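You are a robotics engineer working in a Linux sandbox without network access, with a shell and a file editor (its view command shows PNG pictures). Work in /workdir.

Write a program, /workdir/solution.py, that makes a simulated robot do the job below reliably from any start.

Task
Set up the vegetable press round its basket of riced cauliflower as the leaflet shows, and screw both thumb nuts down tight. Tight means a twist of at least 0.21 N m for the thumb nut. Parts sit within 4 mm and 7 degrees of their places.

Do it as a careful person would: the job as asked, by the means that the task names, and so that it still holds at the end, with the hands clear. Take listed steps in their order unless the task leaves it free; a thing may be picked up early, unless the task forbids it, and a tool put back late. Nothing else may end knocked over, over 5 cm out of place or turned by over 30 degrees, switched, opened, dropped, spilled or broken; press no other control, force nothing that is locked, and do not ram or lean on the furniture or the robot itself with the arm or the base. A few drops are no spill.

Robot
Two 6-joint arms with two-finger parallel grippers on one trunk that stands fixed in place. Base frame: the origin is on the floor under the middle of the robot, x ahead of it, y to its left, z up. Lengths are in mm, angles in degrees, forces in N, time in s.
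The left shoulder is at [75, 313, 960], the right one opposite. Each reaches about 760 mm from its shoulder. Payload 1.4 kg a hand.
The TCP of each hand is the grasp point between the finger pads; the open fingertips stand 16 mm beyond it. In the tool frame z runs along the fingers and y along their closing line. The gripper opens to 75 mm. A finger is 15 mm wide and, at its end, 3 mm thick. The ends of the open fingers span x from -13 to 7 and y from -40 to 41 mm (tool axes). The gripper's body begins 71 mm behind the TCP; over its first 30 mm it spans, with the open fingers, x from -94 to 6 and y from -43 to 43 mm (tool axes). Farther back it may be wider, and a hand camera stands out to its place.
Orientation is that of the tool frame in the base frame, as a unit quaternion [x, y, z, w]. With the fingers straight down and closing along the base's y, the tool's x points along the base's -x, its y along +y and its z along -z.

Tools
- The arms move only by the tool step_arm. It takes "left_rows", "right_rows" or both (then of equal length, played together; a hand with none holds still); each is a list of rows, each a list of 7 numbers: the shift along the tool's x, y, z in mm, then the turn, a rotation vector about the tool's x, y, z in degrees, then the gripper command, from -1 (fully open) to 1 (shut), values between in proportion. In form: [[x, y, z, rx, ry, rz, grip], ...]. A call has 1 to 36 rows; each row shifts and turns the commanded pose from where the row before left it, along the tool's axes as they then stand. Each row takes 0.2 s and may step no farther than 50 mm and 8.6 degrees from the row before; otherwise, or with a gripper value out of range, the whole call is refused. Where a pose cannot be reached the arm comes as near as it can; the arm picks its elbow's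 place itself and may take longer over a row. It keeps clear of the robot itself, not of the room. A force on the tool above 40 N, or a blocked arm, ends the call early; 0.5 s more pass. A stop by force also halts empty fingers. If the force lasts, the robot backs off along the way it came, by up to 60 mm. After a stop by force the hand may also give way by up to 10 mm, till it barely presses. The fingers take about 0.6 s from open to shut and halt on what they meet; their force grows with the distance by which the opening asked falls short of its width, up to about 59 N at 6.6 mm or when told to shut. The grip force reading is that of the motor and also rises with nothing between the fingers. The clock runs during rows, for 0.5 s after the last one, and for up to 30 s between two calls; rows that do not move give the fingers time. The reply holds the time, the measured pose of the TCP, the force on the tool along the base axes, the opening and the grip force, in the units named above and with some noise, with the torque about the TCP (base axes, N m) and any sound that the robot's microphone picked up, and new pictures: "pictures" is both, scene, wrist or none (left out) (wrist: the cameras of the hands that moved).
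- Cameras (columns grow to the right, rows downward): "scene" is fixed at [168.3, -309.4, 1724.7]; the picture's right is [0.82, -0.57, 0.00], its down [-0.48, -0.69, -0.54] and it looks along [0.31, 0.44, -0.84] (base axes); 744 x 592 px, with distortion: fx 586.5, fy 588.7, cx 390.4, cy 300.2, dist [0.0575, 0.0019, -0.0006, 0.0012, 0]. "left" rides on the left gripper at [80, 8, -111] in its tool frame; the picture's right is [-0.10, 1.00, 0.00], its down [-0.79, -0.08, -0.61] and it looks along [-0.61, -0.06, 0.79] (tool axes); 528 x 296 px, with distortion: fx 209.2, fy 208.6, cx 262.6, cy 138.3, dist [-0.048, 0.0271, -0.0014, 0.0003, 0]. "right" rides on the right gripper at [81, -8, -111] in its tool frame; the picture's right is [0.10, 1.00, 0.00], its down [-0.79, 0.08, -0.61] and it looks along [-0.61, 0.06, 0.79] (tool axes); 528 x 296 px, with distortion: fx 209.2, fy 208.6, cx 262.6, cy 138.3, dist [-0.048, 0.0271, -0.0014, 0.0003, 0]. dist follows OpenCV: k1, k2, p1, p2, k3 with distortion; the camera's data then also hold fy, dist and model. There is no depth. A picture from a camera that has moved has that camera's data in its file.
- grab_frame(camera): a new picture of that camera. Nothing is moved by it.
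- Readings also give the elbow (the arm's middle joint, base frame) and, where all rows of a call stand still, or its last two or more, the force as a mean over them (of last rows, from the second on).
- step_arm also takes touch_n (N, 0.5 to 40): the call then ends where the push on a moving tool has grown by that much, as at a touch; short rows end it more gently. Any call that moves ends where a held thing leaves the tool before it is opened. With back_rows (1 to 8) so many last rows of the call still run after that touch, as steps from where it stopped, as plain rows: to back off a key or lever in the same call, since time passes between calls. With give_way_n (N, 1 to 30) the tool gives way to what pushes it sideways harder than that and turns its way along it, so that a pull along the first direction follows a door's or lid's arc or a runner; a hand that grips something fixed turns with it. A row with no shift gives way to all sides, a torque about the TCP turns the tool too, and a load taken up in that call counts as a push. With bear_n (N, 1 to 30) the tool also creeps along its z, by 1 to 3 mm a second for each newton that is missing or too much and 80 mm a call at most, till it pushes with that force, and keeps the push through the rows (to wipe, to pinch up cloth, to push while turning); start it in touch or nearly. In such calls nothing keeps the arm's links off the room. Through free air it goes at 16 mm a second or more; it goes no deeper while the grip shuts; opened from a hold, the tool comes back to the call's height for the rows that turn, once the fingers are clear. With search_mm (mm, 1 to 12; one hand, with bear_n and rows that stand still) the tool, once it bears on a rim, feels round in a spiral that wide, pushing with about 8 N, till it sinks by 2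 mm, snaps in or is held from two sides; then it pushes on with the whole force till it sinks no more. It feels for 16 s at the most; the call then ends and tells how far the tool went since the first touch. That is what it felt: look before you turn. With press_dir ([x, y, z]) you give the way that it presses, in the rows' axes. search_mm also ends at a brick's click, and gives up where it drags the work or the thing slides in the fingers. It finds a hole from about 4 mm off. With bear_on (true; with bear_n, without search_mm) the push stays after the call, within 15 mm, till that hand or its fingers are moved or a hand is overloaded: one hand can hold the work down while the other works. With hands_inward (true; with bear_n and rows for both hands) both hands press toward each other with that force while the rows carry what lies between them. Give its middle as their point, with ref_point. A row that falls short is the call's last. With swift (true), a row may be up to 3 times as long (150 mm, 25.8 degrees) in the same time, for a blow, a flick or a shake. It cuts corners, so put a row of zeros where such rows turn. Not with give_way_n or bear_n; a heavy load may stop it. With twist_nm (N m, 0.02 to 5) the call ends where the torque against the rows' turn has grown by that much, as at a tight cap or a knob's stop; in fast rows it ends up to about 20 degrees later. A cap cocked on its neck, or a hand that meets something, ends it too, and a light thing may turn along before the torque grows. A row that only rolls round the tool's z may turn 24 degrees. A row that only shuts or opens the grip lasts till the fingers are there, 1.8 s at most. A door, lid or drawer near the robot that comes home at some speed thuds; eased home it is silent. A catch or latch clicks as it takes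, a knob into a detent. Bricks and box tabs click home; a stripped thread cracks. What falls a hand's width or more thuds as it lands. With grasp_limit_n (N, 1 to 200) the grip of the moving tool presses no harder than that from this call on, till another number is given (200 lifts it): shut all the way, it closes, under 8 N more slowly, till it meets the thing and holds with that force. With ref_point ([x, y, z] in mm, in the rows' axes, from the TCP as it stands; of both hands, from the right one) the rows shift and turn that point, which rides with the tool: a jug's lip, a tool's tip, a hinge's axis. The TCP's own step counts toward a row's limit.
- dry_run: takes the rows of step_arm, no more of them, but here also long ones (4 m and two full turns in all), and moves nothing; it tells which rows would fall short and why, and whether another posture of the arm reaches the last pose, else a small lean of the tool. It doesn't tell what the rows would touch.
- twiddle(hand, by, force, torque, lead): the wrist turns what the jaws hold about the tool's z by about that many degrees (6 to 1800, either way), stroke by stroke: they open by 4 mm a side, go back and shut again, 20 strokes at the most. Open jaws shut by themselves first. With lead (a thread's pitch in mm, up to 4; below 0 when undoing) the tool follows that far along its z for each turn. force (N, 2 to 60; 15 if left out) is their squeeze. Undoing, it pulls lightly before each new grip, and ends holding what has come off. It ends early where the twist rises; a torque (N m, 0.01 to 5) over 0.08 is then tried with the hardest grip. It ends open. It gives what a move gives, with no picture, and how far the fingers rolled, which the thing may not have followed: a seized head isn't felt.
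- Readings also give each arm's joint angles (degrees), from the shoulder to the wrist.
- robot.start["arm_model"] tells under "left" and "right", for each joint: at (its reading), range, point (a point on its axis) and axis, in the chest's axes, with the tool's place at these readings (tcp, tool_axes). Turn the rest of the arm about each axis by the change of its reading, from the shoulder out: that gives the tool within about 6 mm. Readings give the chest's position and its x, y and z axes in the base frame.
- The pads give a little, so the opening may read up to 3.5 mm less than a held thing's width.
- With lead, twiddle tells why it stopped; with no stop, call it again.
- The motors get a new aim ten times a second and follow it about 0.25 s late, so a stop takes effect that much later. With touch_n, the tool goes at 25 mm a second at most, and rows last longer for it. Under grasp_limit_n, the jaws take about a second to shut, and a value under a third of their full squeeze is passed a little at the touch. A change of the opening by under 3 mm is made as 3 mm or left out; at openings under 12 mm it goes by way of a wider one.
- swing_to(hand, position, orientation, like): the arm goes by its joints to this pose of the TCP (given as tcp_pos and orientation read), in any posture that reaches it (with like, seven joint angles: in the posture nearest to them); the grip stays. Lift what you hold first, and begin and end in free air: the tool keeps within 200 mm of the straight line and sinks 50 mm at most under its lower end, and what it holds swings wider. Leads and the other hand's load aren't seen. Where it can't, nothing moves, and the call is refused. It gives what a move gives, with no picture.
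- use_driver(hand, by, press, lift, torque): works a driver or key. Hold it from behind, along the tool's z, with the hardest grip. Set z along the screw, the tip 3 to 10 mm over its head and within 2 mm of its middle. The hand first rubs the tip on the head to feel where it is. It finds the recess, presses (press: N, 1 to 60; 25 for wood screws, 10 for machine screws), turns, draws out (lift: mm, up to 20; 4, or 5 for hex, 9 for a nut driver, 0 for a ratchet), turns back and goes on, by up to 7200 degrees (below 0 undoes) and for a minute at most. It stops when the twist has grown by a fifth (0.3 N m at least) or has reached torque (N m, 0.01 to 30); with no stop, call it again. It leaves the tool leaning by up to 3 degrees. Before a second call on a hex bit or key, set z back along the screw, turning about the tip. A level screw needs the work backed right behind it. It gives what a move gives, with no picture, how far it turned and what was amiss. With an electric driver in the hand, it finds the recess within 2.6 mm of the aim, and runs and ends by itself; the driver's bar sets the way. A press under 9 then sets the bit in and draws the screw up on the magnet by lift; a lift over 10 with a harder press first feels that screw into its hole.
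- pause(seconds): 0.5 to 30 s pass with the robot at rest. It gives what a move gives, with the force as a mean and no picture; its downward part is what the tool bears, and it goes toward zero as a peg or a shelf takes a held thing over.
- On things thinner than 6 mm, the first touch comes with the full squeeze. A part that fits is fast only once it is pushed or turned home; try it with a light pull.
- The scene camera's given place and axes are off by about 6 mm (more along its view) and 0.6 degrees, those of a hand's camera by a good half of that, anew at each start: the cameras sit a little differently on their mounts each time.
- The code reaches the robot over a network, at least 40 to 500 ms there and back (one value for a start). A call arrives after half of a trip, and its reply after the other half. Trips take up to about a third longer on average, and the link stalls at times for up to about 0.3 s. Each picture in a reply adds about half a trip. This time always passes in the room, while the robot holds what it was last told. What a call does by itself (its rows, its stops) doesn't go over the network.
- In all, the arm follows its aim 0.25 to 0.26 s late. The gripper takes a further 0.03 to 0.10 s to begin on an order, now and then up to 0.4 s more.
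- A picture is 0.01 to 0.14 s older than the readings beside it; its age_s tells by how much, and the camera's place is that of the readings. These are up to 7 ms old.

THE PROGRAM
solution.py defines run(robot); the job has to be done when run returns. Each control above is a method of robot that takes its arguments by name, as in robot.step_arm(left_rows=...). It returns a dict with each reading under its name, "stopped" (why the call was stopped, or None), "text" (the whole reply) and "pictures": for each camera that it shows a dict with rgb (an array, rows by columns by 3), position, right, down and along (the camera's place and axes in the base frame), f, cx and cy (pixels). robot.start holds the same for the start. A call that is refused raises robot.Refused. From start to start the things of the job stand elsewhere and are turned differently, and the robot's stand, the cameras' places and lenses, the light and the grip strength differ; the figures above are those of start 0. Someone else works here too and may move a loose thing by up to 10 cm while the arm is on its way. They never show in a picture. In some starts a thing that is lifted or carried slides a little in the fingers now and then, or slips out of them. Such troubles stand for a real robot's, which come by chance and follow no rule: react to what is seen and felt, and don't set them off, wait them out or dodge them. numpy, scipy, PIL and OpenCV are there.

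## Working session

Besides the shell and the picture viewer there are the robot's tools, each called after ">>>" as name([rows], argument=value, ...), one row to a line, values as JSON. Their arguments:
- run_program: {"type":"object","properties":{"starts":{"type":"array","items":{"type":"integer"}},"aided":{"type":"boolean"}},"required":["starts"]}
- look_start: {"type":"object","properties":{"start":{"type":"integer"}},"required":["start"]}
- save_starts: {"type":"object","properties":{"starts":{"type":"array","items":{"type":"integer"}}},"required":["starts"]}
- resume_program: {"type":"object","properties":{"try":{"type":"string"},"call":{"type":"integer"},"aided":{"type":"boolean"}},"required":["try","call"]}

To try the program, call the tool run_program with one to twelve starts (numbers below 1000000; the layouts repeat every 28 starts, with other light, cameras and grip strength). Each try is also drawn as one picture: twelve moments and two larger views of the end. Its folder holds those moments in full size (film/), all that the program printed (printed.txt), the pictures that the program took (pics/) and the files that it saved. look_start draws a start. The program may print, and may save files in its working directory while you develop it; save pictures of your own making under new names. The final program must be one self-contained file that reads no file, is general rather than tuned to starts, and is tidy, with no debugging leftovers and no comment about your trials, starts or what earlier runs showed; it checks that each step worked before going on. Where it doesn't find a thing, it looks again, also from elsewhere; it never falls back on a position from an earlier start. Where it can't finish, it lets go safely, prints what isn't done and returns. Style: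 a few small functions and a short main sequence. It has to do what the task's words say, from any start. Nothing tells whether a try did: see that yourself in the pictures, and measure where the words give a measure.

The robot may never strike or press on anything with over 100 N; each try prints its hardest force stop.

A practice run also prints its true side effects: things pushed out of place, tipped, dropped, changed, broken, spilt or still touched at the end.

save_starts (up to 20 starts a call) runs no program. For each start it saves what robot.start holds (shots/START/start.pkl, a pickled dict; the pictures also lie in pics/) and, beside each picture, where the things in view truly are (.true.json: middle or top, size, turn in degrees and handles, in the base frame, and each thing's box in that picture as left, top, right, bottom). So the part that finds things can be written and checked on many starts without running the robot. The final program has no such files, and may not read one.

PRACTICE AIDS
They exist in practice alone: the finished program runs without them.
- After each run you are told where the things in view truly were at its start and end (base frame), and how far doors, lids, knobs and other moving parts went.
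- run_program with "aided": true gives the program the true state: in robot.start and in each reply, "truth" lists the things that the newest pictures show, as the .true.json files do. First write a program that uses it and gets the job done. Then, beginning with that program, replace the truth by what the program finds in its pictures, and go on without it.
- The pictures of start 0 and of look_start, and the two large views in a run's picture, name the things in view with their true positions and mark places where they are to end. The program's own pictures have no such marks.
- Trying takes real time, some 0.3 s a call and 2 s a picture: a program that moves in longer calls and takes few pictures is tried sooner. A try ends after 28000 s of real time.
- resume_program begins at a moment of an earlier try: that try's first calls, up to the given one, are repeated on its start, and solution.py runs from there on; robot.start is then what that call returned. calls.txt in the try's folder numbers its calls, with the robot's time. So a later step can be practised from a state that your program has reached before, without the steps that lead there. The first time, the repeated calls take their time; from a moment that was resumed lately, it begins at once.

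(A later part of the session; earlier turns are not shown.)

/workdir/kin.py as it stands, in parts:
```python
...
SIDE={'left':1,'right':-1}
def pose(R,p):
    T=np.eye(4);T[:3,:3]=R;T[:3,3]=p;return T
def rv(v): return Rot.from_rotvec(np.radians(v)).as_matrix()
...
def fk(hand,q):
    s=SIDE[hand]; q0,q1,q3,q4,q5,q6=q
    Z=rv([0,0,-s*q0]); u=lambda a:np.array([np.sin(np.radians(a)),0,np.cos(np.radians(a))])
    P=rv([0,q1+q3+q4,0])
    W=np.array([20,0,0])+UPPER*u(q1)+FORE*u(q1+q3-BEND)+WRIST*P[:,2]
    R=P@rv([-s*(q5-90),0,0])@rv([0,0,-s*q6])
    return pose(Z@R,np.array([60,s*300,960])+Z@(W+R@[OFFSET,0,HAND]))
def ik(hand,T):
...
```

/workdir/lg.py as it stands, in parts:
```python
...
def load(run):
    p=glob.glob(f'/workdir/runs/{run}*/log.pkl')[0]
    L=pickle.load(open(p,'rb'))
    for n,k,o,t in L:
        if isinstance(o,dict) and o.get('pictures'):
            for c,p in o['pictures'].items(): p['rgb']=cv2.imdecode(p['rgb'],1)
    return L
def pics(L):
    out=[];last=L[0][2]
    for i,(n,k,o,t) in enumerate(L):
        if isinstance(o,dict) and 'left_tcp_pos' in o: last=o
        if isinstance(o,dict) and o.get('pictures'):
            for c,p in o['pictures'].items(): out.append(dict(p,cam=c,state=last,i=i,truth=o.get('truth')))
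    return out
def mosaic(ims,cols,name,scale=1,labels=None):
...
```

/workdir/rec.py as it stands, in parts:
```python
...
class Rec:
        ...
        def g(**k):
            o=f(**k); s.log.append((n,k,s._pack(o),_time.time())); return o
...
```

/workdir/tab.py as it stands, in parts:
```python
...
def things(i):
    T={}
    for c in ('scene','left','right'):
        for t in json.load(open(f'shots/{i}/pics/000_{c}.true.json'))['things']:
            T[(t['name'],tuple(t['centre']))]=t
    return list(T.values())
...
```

View /workdir/v/a.png

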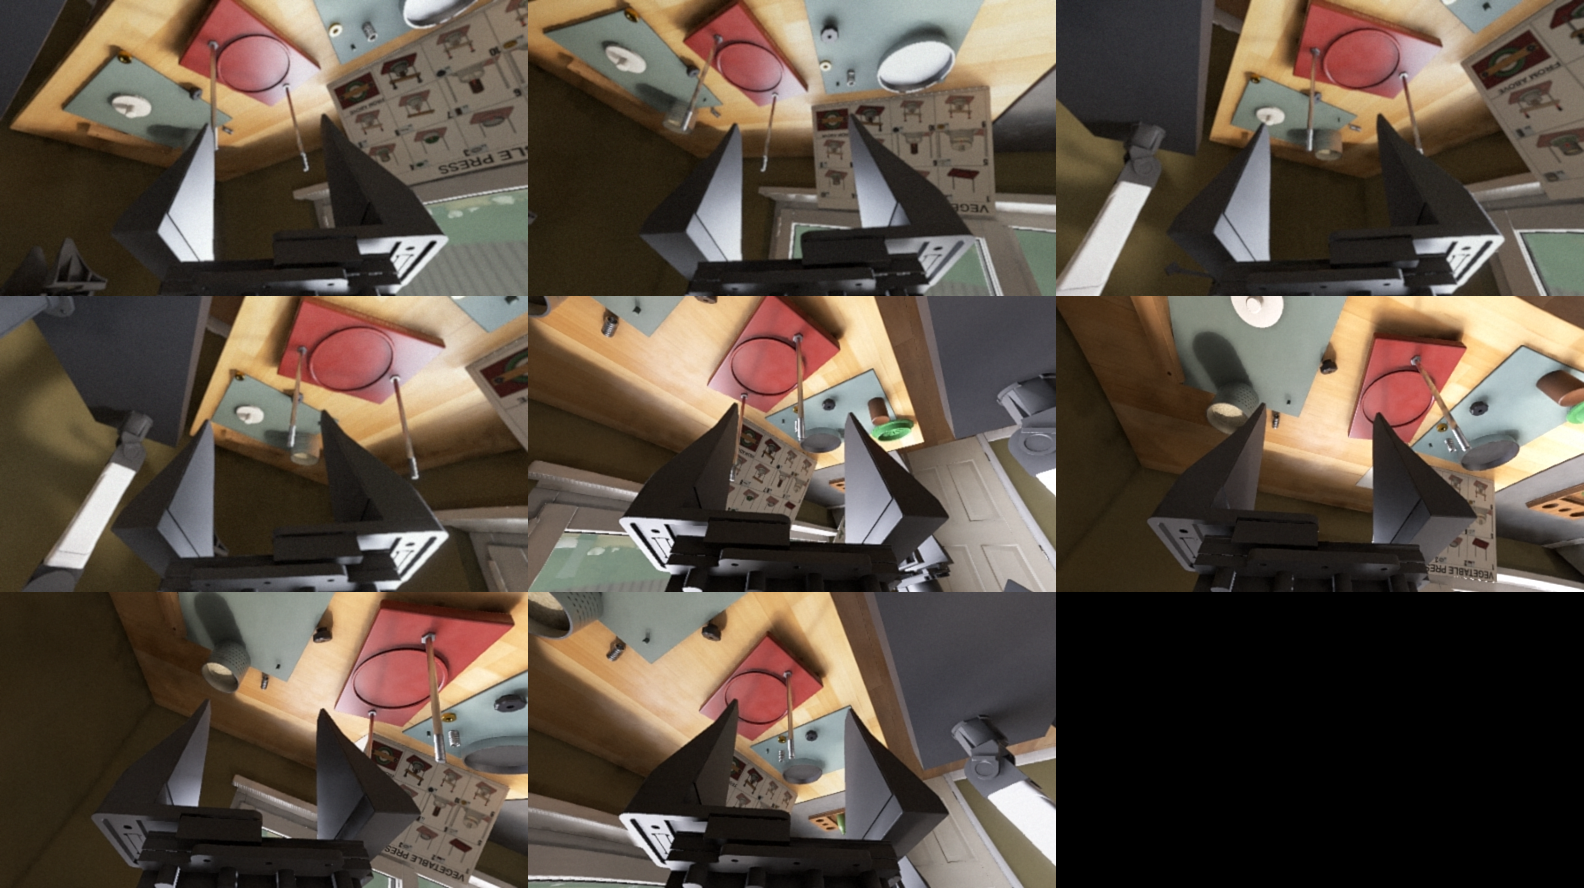

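```bash
cd /workdir; cat > cam.py <<'E'
import numpy as np,cv2
from kin import *
def campose(p): return pose(np.array([p['right'],p['down'],p['along']],float).T,p['position'])
def proj(p,X,C=None):
    C=campose(p) if C is None else C
    c=(np.asarray(X,float)-C[:3,3])@C[:3,:3]; x=c[...,0]/c[...,2];y=c[...,1]/c[...,2];r=x*x+y*y
    k1,k2,p1,p2,_=p['dist'];k=1+k1*r+k2*r*r
    return np.stack([p['f']*(x*k+2*p1*x*y+p2*(r+2*x*x))+p['cx'],p['fy']*(y*k+p1*(r+2*y*y)+2*p2*x*y)+p['cy']],-1)
def ray(p,uv,C=None):
    C=campose(p) if C is None else C
    K=np.array([[p['f'],0,p['cx']],[0,p['fy'],p['cy']],[0,0,1]])
    n=cv2.undistortPoints(np.asarray(uv,float).reshape(-1,1,2),K,np.array(p['dist'],float)).reshape(-1,2)
    return np.c_[n,np.ones(len(n))]@C[:3,:3].T
def circ(r,z,c=(0,0),n=60):
    a=np.linspace(0,2*np.pi,n);return np.c_[c[0]+r*np.cos(a),c[1]+r*np.sin(a),np.full(n,z)]
def seg(a,b,n=12): return np.linspace(a,b,n)
def tf(T,X): return np.asarray(X,float)@T[:3,:3].T+T[:3,3]
def crop(p,curves,centre,half,s,C=None,col=(0,255,255)):
    u=np.round(proj(p,centre,C)).astype(int)-half
    im=cv2.warpAffine(p['rgb'],np.array([[s,0,-u[0]*s],[0,s,-u[1]*s]],float),(2*half*s,2*half*s),flags=cv2.INTER_CUBIC)
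    for c in curves: cv2.polylines(im,[np.round((proj(p,c,C)-u)*s*16).astype(np.int32)],False,col,1,cv2.LINE_AA,4)
    return im
E
python3 -c "
from lg import *;from cam import *;from tab import things
ims=[]
for i in (6,18,20,13):
    p=pickle.load(open(f'shots/{i}/start.pkl','rb'))['pictures']['scene'];t=[t for t in things(i) if t['name']=='press base'][0]
    T=pose(rv([0,0,t['yaw']]),[*t['centre'][:2],740])
    cs=[np.array([[125,80,z],[-125,80,z],[-125,-80,z],[125,-80,z],[125,80,z]]) for z in (0,25)]+[circ(72,29),seg([98,0,25],[98,0,235]),seg([-98,0,25],[-98,0,235])]
    ims.append(crop(p,[tf(T,c) for c in cs],T[:3,3]+[0,0,100],125,3))
mosaic(ims,2,'a')
"
```

```text
(no output)
```

View /workdir/v/a.png

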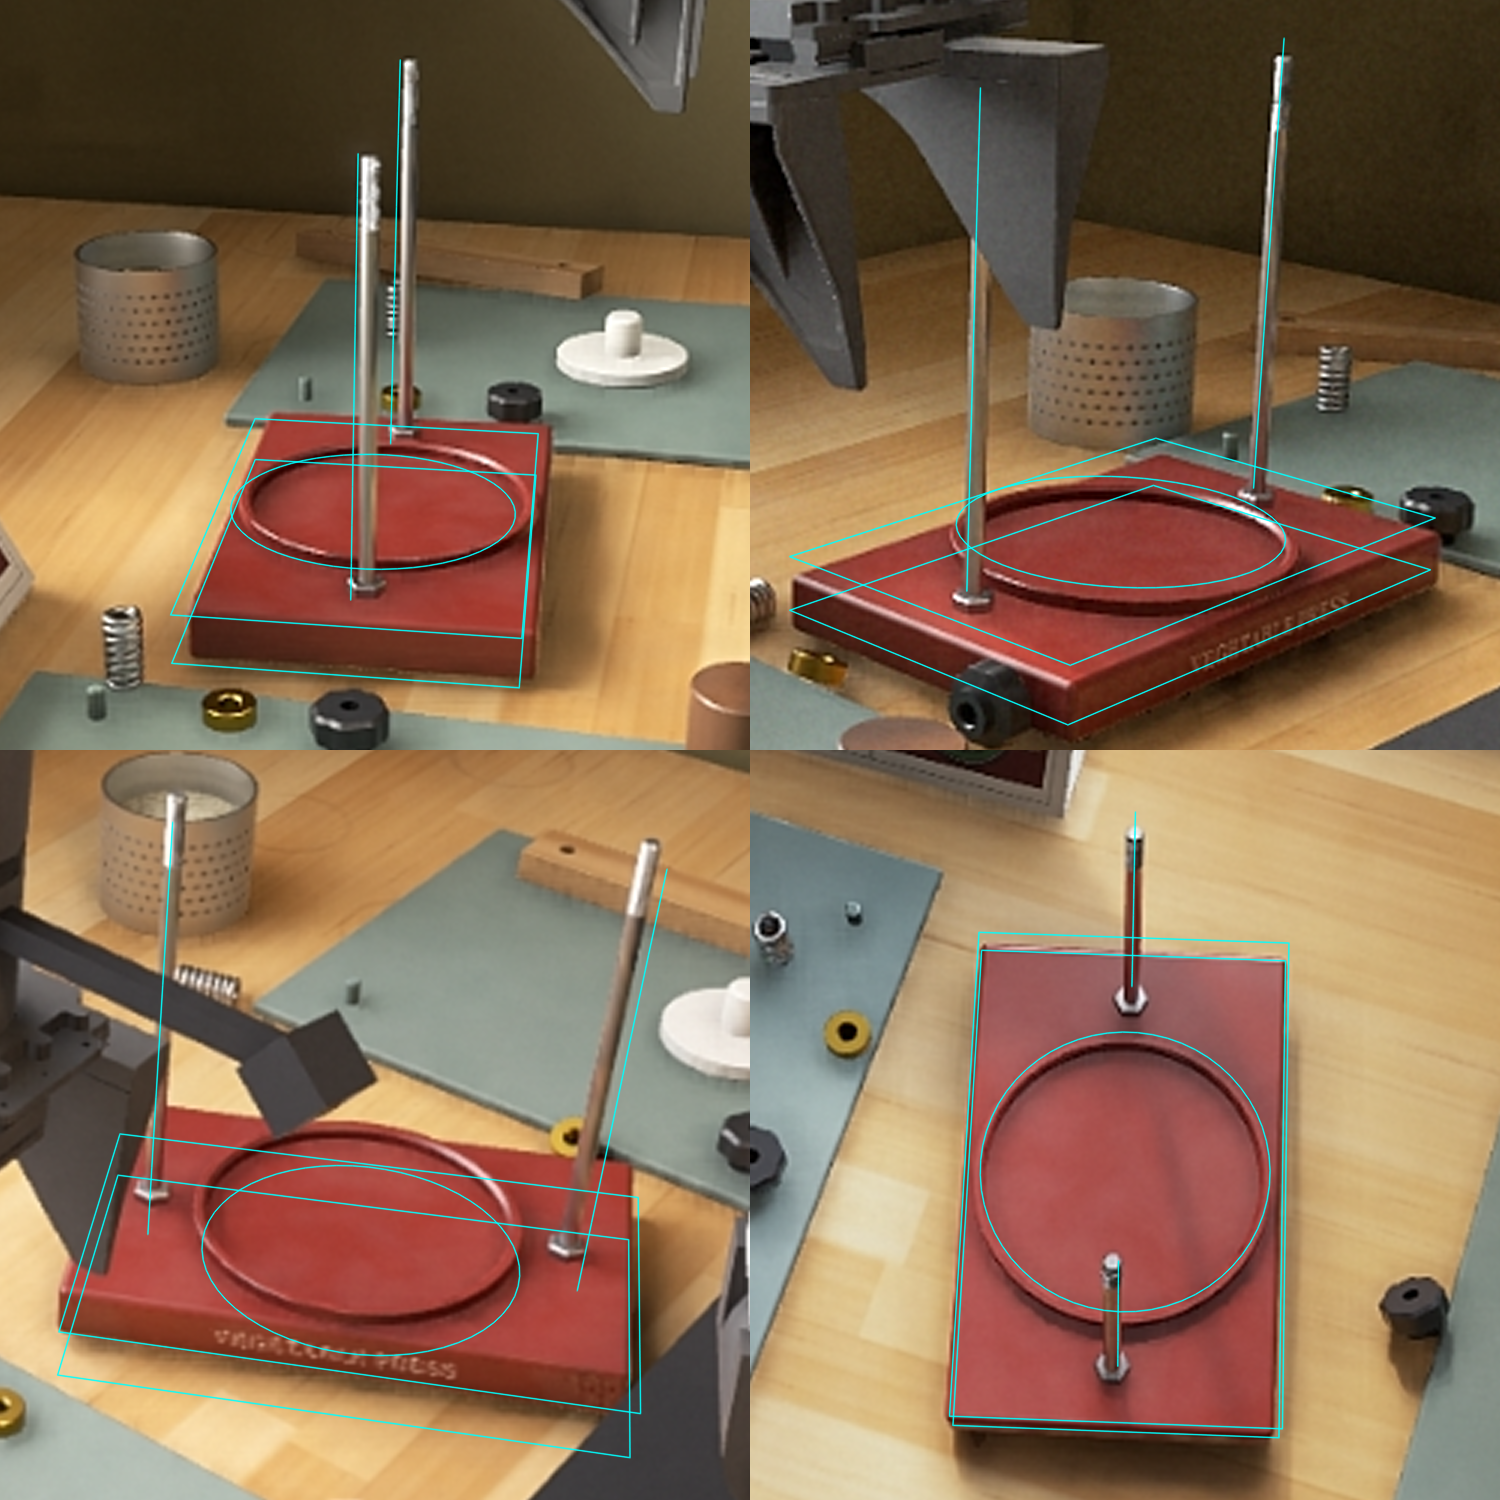

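```bash
cd /workdir; python3 -c "
from lg import *;from cam import *;from tab import things
L=load('004');P=pics(L)
ims=[]
t=[t for t in things(13) if t['name']=='press base'][0]
T=pose(rv([0,0,t['yaw']]),[*t['centre'][:2],740])
for p in P[3::3][:12]:
    cs=[np.array([[125,80,z],[-125,80,z],[-125,-80,z],[125,-80,z],[125,80,z]]) for z in (25,)]+[circ(72,29),seg([95,0,25],[95,0,235]),seg([-95,0,25],[-95,0,235])]
    ims.append(crop(p,[tf(T,c) for c in cs],T[:3,3]+[0,0,100],100,2))
mosaic(ims,4,'a')
"
```

```text
(no output)
```

View /workdir/v/a.png

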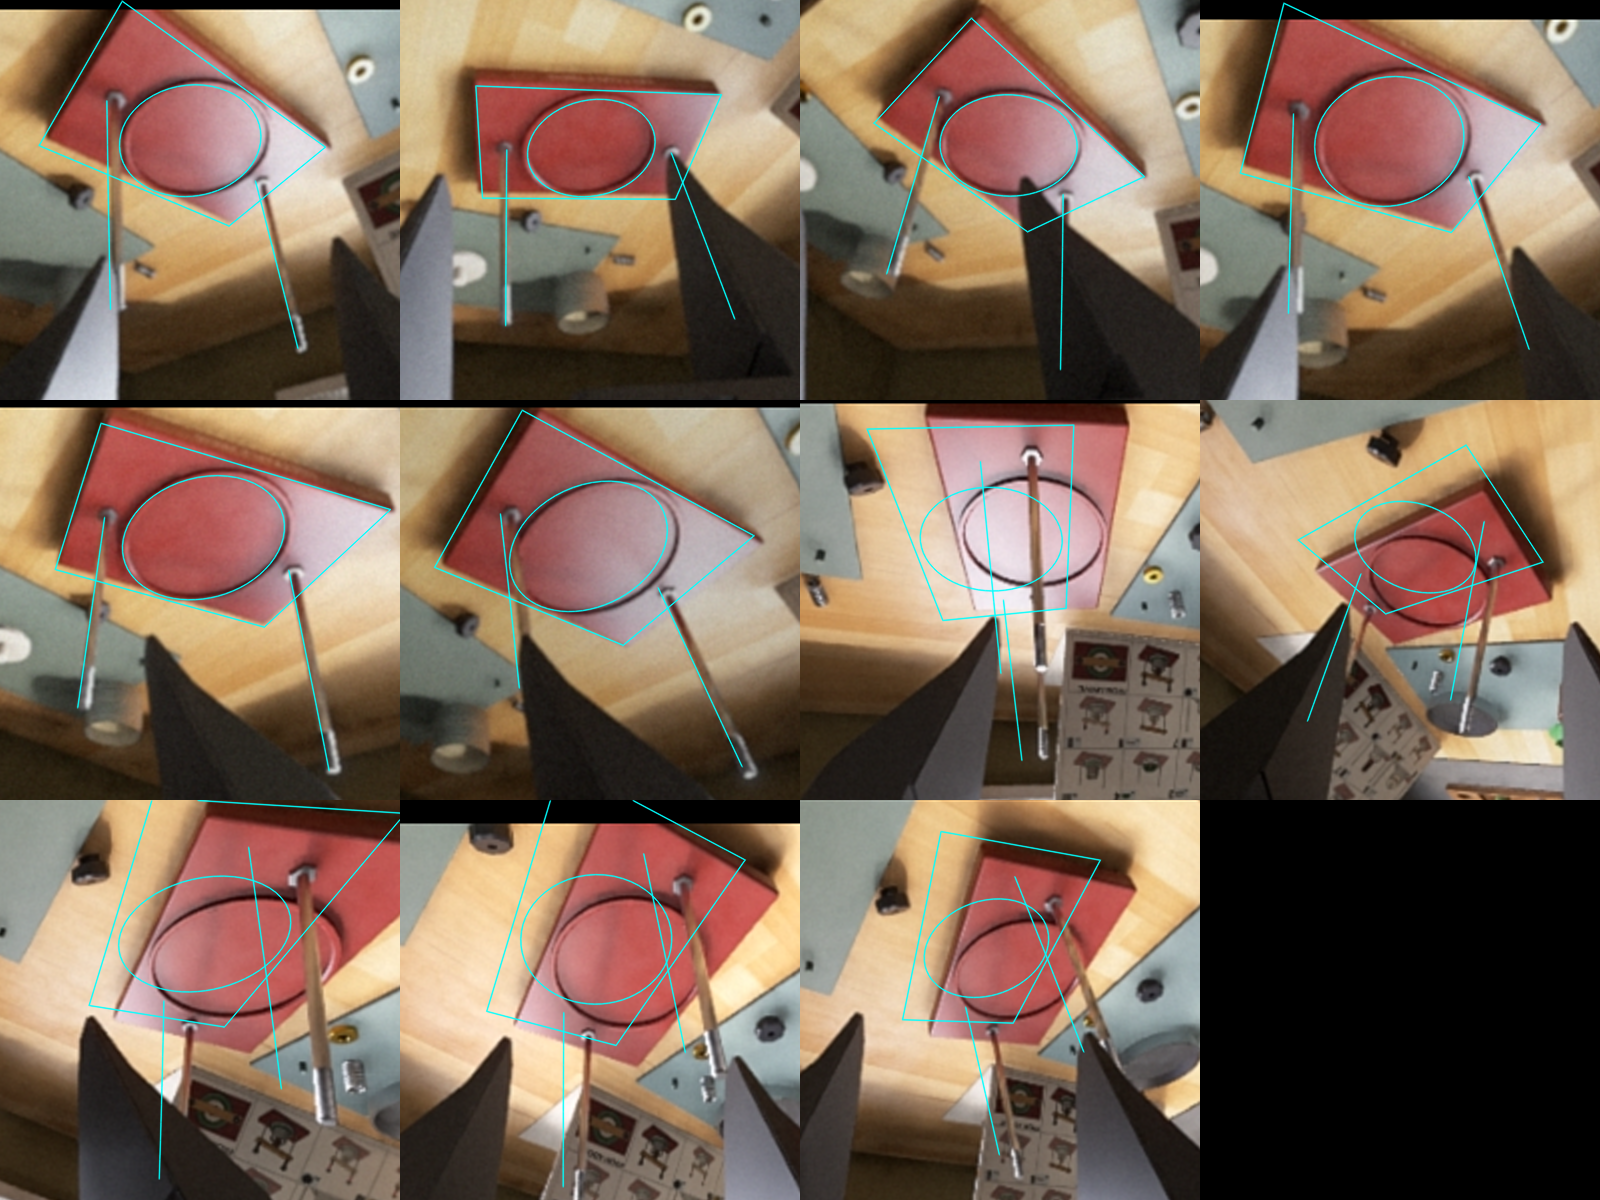

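```bash
cd /workdir; cat > fit0.py <<'E'
from cam import *
from collections import namedtuple
Tube=namedtuple('Tube','radius low high bore x',defaults=(0,0))
Box=namedtuple('Box','half_x half_y low high')
def base_model(top=25,rod=95,r=4,ring=(74,69.5,5)):
    return [Box(125,80,0,top),Tube(ring[0],top,top+ring[2],ring[1]),Tube(r,top,235,0,rod),Tube(r,top,235,0,-rod),Tube(8,top,top+4,0,rod),Tube(8,top,top+4,0,-rod)]
def slab(o,d,lo,hi):
    d=np.where(np.abs(d)<1e-9,1e-9,d);a,b=(lo-o)/d,(hi-o)/d;return np.minimum(a,b),np.maximum(a,b)
def disc(o,d,r):
    a=(d*d).sum(-1)+1e-12;m=-(o*d).sum(-1)/a;h=np.sqrt(np.maximum(m*m-((o*o).sum(-1)-r*r)/a,0));return m-h,m+h
def hidden(shape,X,eye):
    d=eye-X;d=d/np.linalg.norm(d,axis=1,keepdims=True);out=np.zeros(len(X),bool)
    for s in shape:
        a,b=slab(X[:,2],d[:,2],s.low+.15,s.high-.15);a=np.maximum(a,0)
        if isinstance(s,Box):
            for k,h in enumerate(s[:2]):
                u,v=slab(X[:,k],d[:,k],-h+.15,h-.15);a,b=np.maximum(a,u),np.minimum(b,v)
            out|=b>a
        else:
            o=X[:,:2]-[s.x,0];u,v=disc(o,d[:,:2],s.radius-.15);a,b=np.maximum(a,u),np.minimum(b,v)
            u,v=disc(o,d[:,:2],s.bore+.15 if s.bore else 0)
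            out|=(b>a)&((u>a)|(v<b))
    return out
def line(a,b,step):
    a,b=np.array(a,float),np.array(b,float);L=np.linalg.norm(b-a);n=max(2,int(L/step));t=(np.arange(n)+.5)[:,None]/n
    return a+t*(b-a),np.tile((b-a)/L,(n,1))
def ring(r,z,x,step):
    n=max(12,int(2*np.pi*r/step));a=np.arange(n)*2*np.pi/n
    return np.c_[x+r*np.cos(a),r*np.sin(a),np.full(n,z)],np.c_[-np.sin(a),np.cos(a),0*a]
def outline(shape,eye,step):
    E=[]
    for s in shape:
        if isinstance(s,Box):
            c=np.array([[1,1],[-1,1],[-1,-1],[1,-1]])*s[:2]
            for a,b in zip(c,np.roll(c,1,0)):
                E+=[line([*a,z],[*b,z],step) for z in (s.low,s.high)]+[line([*a,s.low],[*a,s.high],step)]
        else:
            E+=[ring(r,z,s.x,step) for r in (s.radius,s.bore) if r for z in (s.low,s.high)]
            e=eye[:2]-[s.x,0];a=np.arctan2(e[1],e[0]);b=np.arccos(min(1,s.radius/np.linalg.norm(e)))
            for t in (a+b,a-b):
                p=[s.x+s.radius*np.cos(t),s.radius*np.sin(t)];E.append(line([*p,s.low],[*p,s.high],step))
    X,D=np.vstack([e[0] for e in E]),np.vstack([e[1] for e in E]);K=np.concatenate([np.full(len(e[0]),i) for i,e in enumerate(E)]);ok=~hidden(shape,X,eye)
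    return X[ok],D[ok],K[ok]
def tensor(rgb,s):
    lab=cv2.GaussianBlur(cv2.cvtColor(rgb.astype(np.float32)/255,cv2.COLOR_RGB2Lab)*np.float32([1,1.5,1.5]),(0,0),s)
    gx,gy=cv2.Scharr(lab,-1,1,0)/32,cv2.Scharr(lab,-1,0,1)/32
    return np.dstack([(gx*gx).sum(-1),(gx*gy).sum(-1),(gy*gy).sum(-1)])
def samp(im,uv,k=cv2.INTER_LINEAR):
    sh=uv.shape[:-1];u=uv.reshape(-1,sh[-1],2).astype(np.float32)
    return cv2.remap(im,u,None,k).reshape(*sh,-1)
def across(J,n): return np.sqrt(np.maximum(J[...,0]*n[...,0]**2+2*J[...,1]*n[...,0]*n[...,1]+J[...,2]*n[...,1]**2,0))
def normals(p,X,D,C):
    uv=proj(p,X,C);t=proj(p,X+D*.5,C)-uv;t/=np.linalg.norm(t,axis=-1,keepdims=True)+1e-9
    return uv,t[...,::-1]*[1,-1]
def handmask(p):
    m=np.zeros(p['rgb'].shape[:2],np.uint8)
    if p.get('cam','scene')=='scene':return m
    T=pose(Rot.from_quat(p['state'][p['cam']+'_orientation']).as_matrix(),p['state'][p['cam']+'_tcp_pos']);w=p['state'][p['cam']+'_width']/2
    for s in (1,-1):
        F=np.array([[x,s*(w+y),z] for x,y,z in [(4,-3,20),(4,6,20),(-12,-3,20),(-12,6,20),(10,-3,-60),(10,28,-60),(-50,-3,-60),(-50,34,-60),(10,34,-75)]])
        cv2.fillConvexPoly(m,cv2.convexHull(proj(p,tf(T,F)).astype(np.int32)),1)
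    m[200:]=1
    return m
def small(x): return pose(rv(x[3:]),x[:3])
def peaks(J,uv,n,reach):
    s=np.arange(-reach-1,reach+1.01,.25);g=across(samp(J,uv[:,None]+s[:,None]*n[:,None],cv2.INTER_CUBIC),n[:,None])
    top=(g[:,1:-1]>=g[:,2:])&(g[:,1:-1]>g[:,:-2])
    sc=top*g[:,1:-1]/(g[:,1:-1]+4)*np.exp(-.5*(s[1:-1]/(reach*.6))**2);i=sc.argmax(1)+1;r=np.arange(len(i))
    a,b,c=g[r,i-1],g[r,i],g[r,i+1]
    return s[i]+.125*np.clip((a-c)/(a-2*b+c-1e-9),-2,2),(sc.max(1)>0)*b*b/(b*b+9)
def fit_cam(p,shape,T,C,coarse=True):
    M=handmask(p);J=tensor(p['rgb'],.7)
    def pts(C):
        X,D,K=outline(shape,tf(np.linalg.inv(T),C[:3,3]),4);X,D=tf(T,X),D@T[:3,:3].T;uv,n=normals(p,X,D,C)
        ok=(uv>3).all(1)&(uv<[M.shape[1]-4,M.shape[0]-4]).all(1)&(samp(M,uv[None],0)[0,:,0]==0)
        return X[ok],D[ok],uv[ok],n[ok],K[ok]
    if coarse:
        X,D,uv,n,K=pts(C);Jb=tensor(p['rgb'],1.6);best=(-1,)
        for a in np.arange(-8,8.1,2):
            C2=C@small([0,0,0,0,0,a]);uv,n=normals(p,X,D,C2);g=np.mgrid[-36:37:2,-36:37:2].reshape(2,-1).T
            j=samp(Jb,uv+g[:,None]);e=np.maximum(across(j,n)-across(j,n[:,::-1]*[1,-1]),0);sc=(e/(e+2)).mean(1)
            if sc.max()>best[0]:best=(sc.max(),C2,uv+g[sc.argmax()],n)
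        _,C,tg,n=best
        from scipy.optimize import least_squares
        C=C@small([0,0,0,*least_squares(lambda x:(proj(p,X,C@small([0,0,0,*x]))-tg).ravel(),np.zeros(3)).x])
    for reach in (6,5,4,3,3,2,2,1.5,1.5,1.5):
        X,D,uv,n,K=pts(C);o,w=peaks(J,uv,n,reach)
        A=np.stack([((proj(p,X,C@small(e*.05))-uv)*n).sum(1)/.05 for e in np.eye(6)],1);x=np.zeros(6)
        for it in range(5):
            W=w/(1+((o-A@x)/(reach*.3))**2);x=np.linalg.solve(A.T*W@A+np.diag([.02]*3+[.3]*3),A.T*W@o)
        C=C@small(x)
    return C,dict(X=X,uv=uv,n=n,o=o-A@x,w=W,K=K,A=A)
def dots(p,uv,centre,half,s,w=None):
    u=np.round(centre).astype(int)-half
    im=cv2.warpAffine(p['rgb'],np.array([[s,0,-u[0]*s],[0,s,-u[1]*s]],float),(2*half*s,2*half*s),flags=cv2.INTER_CUBIC)
    for i,q in enumerate(uv): cv2.circle(im,tuple(np.round((q-u)*s*16).astype(int)),14,(0,255,255) if w is None or w[i]>.3 else (255,0,255),-1,cv2.LINE_AA,4)
    return im
E
cat > t1.py <<'E'
from lg import *;from fit0 import *;from tab import things
L=load('004');P=pics(L)
ims=[];out=[]
t=[t for t in things(13) if t['name']=='press base'][0]
T=pose(rv([0,0,t['yaw']]),[*t['centre'][:2],740])
sh=base_model()
res={}
for p in P[3:]:
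    C0=campose(p);C,i=fit_cam(p,sh,T,C0)
    Tt=pose(Rot.from_quat(p['state'][p['cam']+'_orientation']).as_matrix(),p['state'][p['cam']+'_tcp_pos'])
    E=np.linalg.inv(Tt)@C@np.linalg.inv(C0)@Tt
    print(p['cam'],np.delete(p['state'][p['cam']+'_joint angles'],2),E[:3,3].round(1),Rot.from_matrix(E[:3,:3]).as_rotvec(degrees=True).round(2),i['w'].mean().round(2))
    out.append((p['cam'],p['state'],C0,C,i['A'].T*i['w']@i['A']))
    ims.append(dots(p,i['uv'],proj(p,T[:3,3]+[0,0,100],C),95,3,i['w']))
pickle.dump(out,open('v/cal13.pkl','wb'))
mosaic(ims[1::6],3,'a')
E
python3 t1.py
```

```text
left [ 38.8 -14.7 106.1  65.7  98.3   4.4] [ 4.8 -4.3  1.4] [ 0.8  -0.97 -0.97] 0.47
left [17.6 -3.4 96.3 70.2 81.4 14.8] [ 2.3 -3.7  0.8] [ 0.63 -0.79 -0.49] 0.45
left [ 26.3 -11.6  94.1  78.5  98.9  -1.2] [ 2.2 -4.1  0.3] [ 0.6  -0.92 -1.21] 0.42
left [ 16.5  -6.7  98.8  78.8  83.4 -50. ] [ 3.1 -4.4  2.3] [-0.49 -1.47 -1.46] 0.45
left [  7.2 -25.4 109.5  73.3  80.1  -4.2] [ 3.2 -2.5  0.6] [ 0.28 -1.37 -0.75] 0.44
left [ 22.1 -18.  103.1  72.   93.9 -10.4] [ 3.4 -3.5  1.6] [ 0.42 -1.32 -1.18] 0.43
left [ 28.  -11.9 102.8  75.9  73.9  -4.3] [ 9.2 -3.4  5.5] [ 0.67 -2.51 -1.27] 0.48
left [ 22.4  -6.   96.1  69.8 105.6   5.5] [ 4.  -0.6  1.3] [ 1.31 -0.93 -1.31] 0.43
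left [ 23.5 -10.5 101.5  72.1  74.3 -30.3] [ 3.  -4.2  1.6] [-0.11 -1.41 -1.19] 0.42
left [ 34.1  -1.6  93.9  68.9  92.1 -11.6] [ 6.5 -2.5  2.4] [ 0.88 -1.67 -1.5 ] 0.45
left [35.9 -9.  97.2 79.4 98.3  8.4] [ 5.3 -5.3  1.6] [ 0.79 -0.94 -1.31] 0.47
left [ 25.5 -23.  107.4  72.1  90.2 -31.5] [ 5.5 -3.8  1.7] [ 0.12 -1.72 -1.26] 0.44
left [ 27.1  -5.5  95.6  80.   69.2 -30.2] [-2.4 -6.3  1.6] [-0.41 -0.4  -0.81] 0.39
left [27.6 19.8 69.4 79.3 80.2 30. ] [ 2.3 -3.4  5. ] [ 0.98 -0.79 -1.1 ] 0.48
left [ 19.3  -4.1  90.9  76.1 103.9   5.7] [ 6.1 -2.1  3.7] [ 1.26 -1.19 -1.76] 0.42
left [49.   1.6 86.  80.  83.5  1. ] [-0.  -6.9 -5.8] [ 0.96  0.37 -0.88] 0.42
right [48.3  1.1 92.5 61.9 85.5  3.9] [  7.1 -19.9  -0.9] [ 2.91  3.51 -2.05] 0.57
right [ 48.    9.2  83.2  69.3  94.9 -26.7] [ 10.1 -13.6  -0.2] [ 0.57  4.33 -2.71] 0.52
right [ 66.9   6.4  85.5  62.4 101.8  53. ] [ -3.  -20.5   1.6] [ 4.65 -0.16 -2.67] 0.54
right [ 40.2   0.8  88.1  70.2  88.2 -46.5] [11.8 -9.7 -0.6] [-1.19  4.44 -2.34] 0.5
right [33.2  4.6 87.5 76.5 91.5 22.6] [  4.7 -13.9   0.8] [ 4.74  0.59 -2.24] 0.46
right [ 43.8 -16.1 104.3  67.3  88.7 -20.5] [ 15.  -16.5   1.5] [ 1.05  3.88 -1.97] 0.5
right [34.8 -3.9 91.7 72.3 78.6 -9.4] [  4.9 -16.   -2. ] [ 2.13  4.57 -1.98] 0.5
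right [ 62.9  10.8  80.   80.  108.5  17.7] [  0.6 -12.8  -0.4] [ 5.26  2.46 -2.73] 0.44
right [ 46.7  -0.8  93.4  75.6 114.2  37. ] [-0.7 -8.9 -3.4] [ 5.71 -0.43 -3.34] 0.38
right [ 51.    4.6  86.9  70.2 104.5  26.5] [  1.5 -22.7   4.7] [ 3.59  1.04 -2.86] 0.55
right [ 46.2  -1.6  91.8  74.4 112.2  28.7] [ 0.8 -7.4 -2.8] [ 5.6   0.41 -3.28] 0.39
right [44.3 14.8 75.1 71.  88.1 12.2] [  4.  -17.8   0.9] [ 3.35  2.75 -2.54] 0.56
right [46.8  7.3 81.2 78.8 82.9 -3.3] [ 11.2 -19.9  -0. ] [ 2.68  3.3  -1.74] 0.54
right [33.6 -2.3 95.  72.9 81.9  9.3] [  4.  -18.2   0.8] [ 3.46  2.9  -2.07] 0.57
right [36.3 -8.6 96.9 68.9 83.5 16.8] [  2.2 -21.9   2.2] [ 3.35  2.46 -1.76] 0.56
right [ 43.4 -13.9  98.7  71.7  85.8 -38.2] [ 13.3 -13.5  -3.6] [-0.56  4.86 -2.25] 0.47
```

View /workdir/v/a.png

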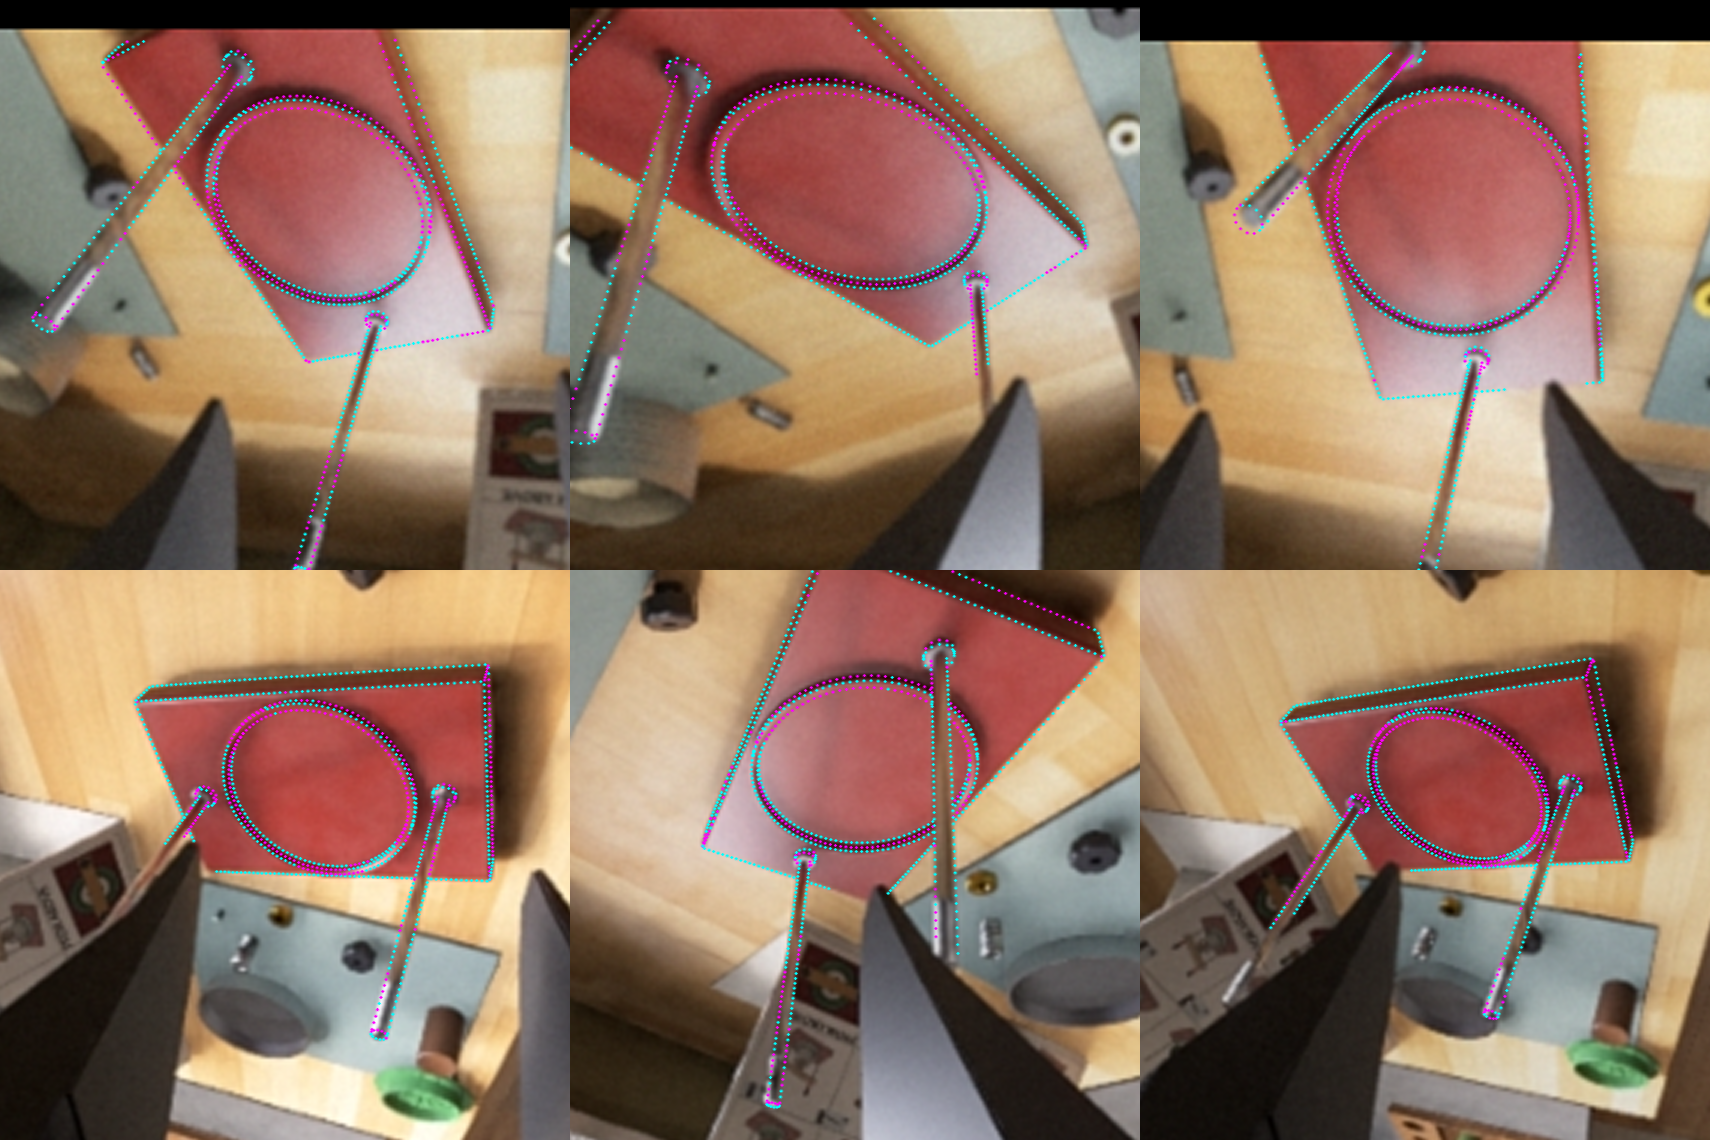

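```bash
cd /workdir; cat > t2.py <<'E'
from lg import *;from fit0 import *;from tab import things
import sys
L=load('004');P=pics(L)[3:]
cal=pickle.load(open('v/cal13.pkl','rb'))
t=[t for t in things(13) if t['name']=='press base'][0]
def Tm(p): return pose(Rot.from_quat(p['state'][p['cam']+'_orientation']).as_matrix(),p['state'][p['cam']+'_tcp_pos'])
for p,c in zip(P,cal):
    p['q']=np.delete(p['state'][p['cam']+'_joint angles'],2);p['mount']=np.linalg.inv(Tm(p))@campose(p);p['C1']=c[3];p['J']=tensor(p['rgb'],.7);p['M']=handmask(p)
    print(p['cam'],p['mount'][:3,3].round(2),Rot.from_matrix(p['mount'][:3,:3]).as_rotvec(degrees=True).round(2)) if p['i']%40<4 else 0
for h in SIDE:
    m=[p['mount'] for p in P if p['cam']==h];M=pose(Rot.from_matrix([x[:3,:3] for x in m]).mean().as_matrix(),np.mean([x[:3,3] for x in m],0))
    print(h,M.round(4))
    for p in P:
        if p['cam']==h: p['q']=ik(h,campose(p)@np.linalg.inv(M))[0];p['mount']=M
def camm(p,x):
    k=0 if p['cam']=='left' else 12
    return fk(p['cam'],p['q']+x[k:k+6])@p['mount']@small(x[k+6:k+12])
def baseT(x): return pose(rv([0,0,t['yaw']+x[26]]),[t['centre'][0]+x[24],t['centre'][1]+x[25],740])
sig=np.array(([3]*6+[3]*3+[.4]*3)*2+[.3,.3,.3])
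from scipy.optimize import least_squares
def r0(x): return np.concatenate([np.r_[(camm(p,x)-p['C1'])[:3,3]/4,Rot.from_matrix(camm(p,x)[:3,:3].T@p['C1'][:3,:3]).as_rotvec(degrees=True)/.5] for p in P]+[x/sig])
x=least_squares(r0,np.zeros(27),loss='soft_l1').x;print(x.round(2))
sh=base_model()
for reach in (4,3,2.5,2,2,1.5,1.5,1.5):
    As=[];os=[];ws=[];info=[]
    for p in P:
        C=np.linalg.inv(baseT(x))@camm(p,x)
        X,D,K=outline(sh,C[:3,3],4);uv,n=normals(p,X,D,C);M=p['M']
        ok=(uv>3).all(1)&(uv<[524,292]).all(1)&(samp(M,uv[None],0)[0,:,0]==0);X,uv,n,K=X[ok],uv[ok],n[ok],K[ok]
        o,w=peaks(p['J'],uv,n,reach)
        A=np.stack([((proj(p,X,np.linalg.inv(baseT(x+e*.02))@camm(p,x+e*.02))-uv)*n).sum(1)/.02 for e in np.eye(27)],1)
        As.append(A);os.append(o);ws.append(w);info.append((X,uv,n,K,o,w,C))
    A,o,w=np.vstack(As),np.concatenate(os),np.concatenate(ws);d=np.zeros(27)
    for it in range(5):
        W=w/(1+((o-A@d)/(reach*.3))**2)*.2;d=np.linalg.solve(A.T*W@A+np.diag(sig**-2),A.T*W@o-x/sig**2)
    x+=d
    print(reach,W.mean())
print(x[:12].round(2),x[12:24].round(2),x[24:].round(2),sep='\n')
print(np.sqrt(np.diag(np.linalg.inv(A.T*W@A+np.diag(sig**-2)))).round(2))
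ims=[]
for p,(X,uv,n,K,o,w,C) in zip(P,info):
    W=w/(1+(o/.7)**2);A=np.c_[n];d=np.linalg.solve(A.T*W@A,A.T*W@o);print(p['cam'],d.round(2),W.mean().round(2))
    ims.append(dots(p,uv,proj(p,[0,0,100],C),95,3,W))
mosaic(ims[1::6],3,'a')
E
python3 t2.py
```

```text
left [  79.94    8.99 -110.41] [-28.37 -31.5   91.77]
right [  78.97   -6.   -110.63] [-30.74 -27.75  81.29]
right [  79.72   -6.09 -110.38] [-30.47 -27.7   81.18]
left [[-9.870000e-02 -7.872000e-01 -6.087000e-01  7.946250e+01]
 [ 9.951000e-01 -7.750000e-02 -6.120000e-02  8.643400e+00]
 [ 1.000000e-03 -6.118000e-01  7.910000e-01 -1.102668e+02]
 [ 0.000000e+00  0.000000e+00  0.000000e+00  1.000000e+00]]
right [[ 9.600000e-02 -7.876000e-01 -6.087000e-01  7.952090e+01]
 [ 9.954000e-01  7.580000e-02  5.890000e-02 -6.314800e+00]
 [-2.000000e-04 -6.115000e-01  7.912000e-01 -1.103096e+02]
 [ 0.000000e+00  0.000000e+00  0.000000e+00  1.000000e+00]]
[-0.21 -1.45  1.53 -1.16 -0.81  1.04 -1.34 -2.16  0.01 -0.08  0.03  0.06
 -0.    2.49 -1.04  2.41  3.27 -2.32 -5.85  0.76 -5.94 -0.53  0.13  0.21
  0.    0.    0.  ]
4 0.12092356365273782
3 0.10831935854846722
2.5 0.1001249799335923
2 0.09003987518865891
2 0.09065577511518876
1.5 0.07576184431145323
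1.5 0.07590085669345097
1.5 0.07596458863594603
[-0.39 -1.77  3.   -2.61 -1.11  0.96 -1.23 -2.07 -1.97 -0.14  0.01  0.04]
[ 0.28  0.47  0.15  2.6   3.57 -1.37 -7.86  2.97  2.3   0.16  0.38  0.63]
[-0.13 -0.53 -0.45]
[0.08 0.22 0.29 0.19 0.06 0.38 0.99 0.72 0.36 0.1  0.24 0.31 0.06 0.2
 0.32 0.23 0.05 0.39 0.94 0.75 0.37 0.1  0.24 0.31 0.26 0.28 0.08]
left [ 0.24 -0.02] 0.51
left [-0.07 -0.06] 0.51
left [-0.01  0.01] 0.51
left [-0.1   0.05] 0.52
left [-0.27 -0.13] 0.46
left [-0.1  -0.06] 0.51
left [-0.09 -0.03] 0.52
left [-0.02 -0.12] 0.51
left [-0.04 -0.02] 0.5
left [0.12 0.1 ] 0.53
left [0.16 0.15] 0.51
left [ 0.08 -0.05] 0.51
left [ 0.18 -0.05] 0.48
left [-0.06  0.17] 0.48
left [-0.05  0.  ] 0.51
left [0.33 0.22] 0.36
right [0.36 0.14] 0.46
right [ 0.03 -0.17] 0.54
right [0.08 0.31] 0.52
right [-0.08 -0.22] 0.52
right [-0.19 -0.5 ] 0.39
right [0.19 0.4 ] 0.45
right [-0.31 -0.07] 0.5
right [ 0.29 -0.04] 0.46
right [-0.15  0.03] 0.54
right [ 0.36 -0.05] 0.45
right [-0.22  0.  ] 0.53
right [-0.37 -0.16] 0.46
right [0.4  0.13] 0.39
right [-0.42  0.02] 0.5
right [ 0.08 -0.05] 0.63
right [0.06 0.23] 0.49
```

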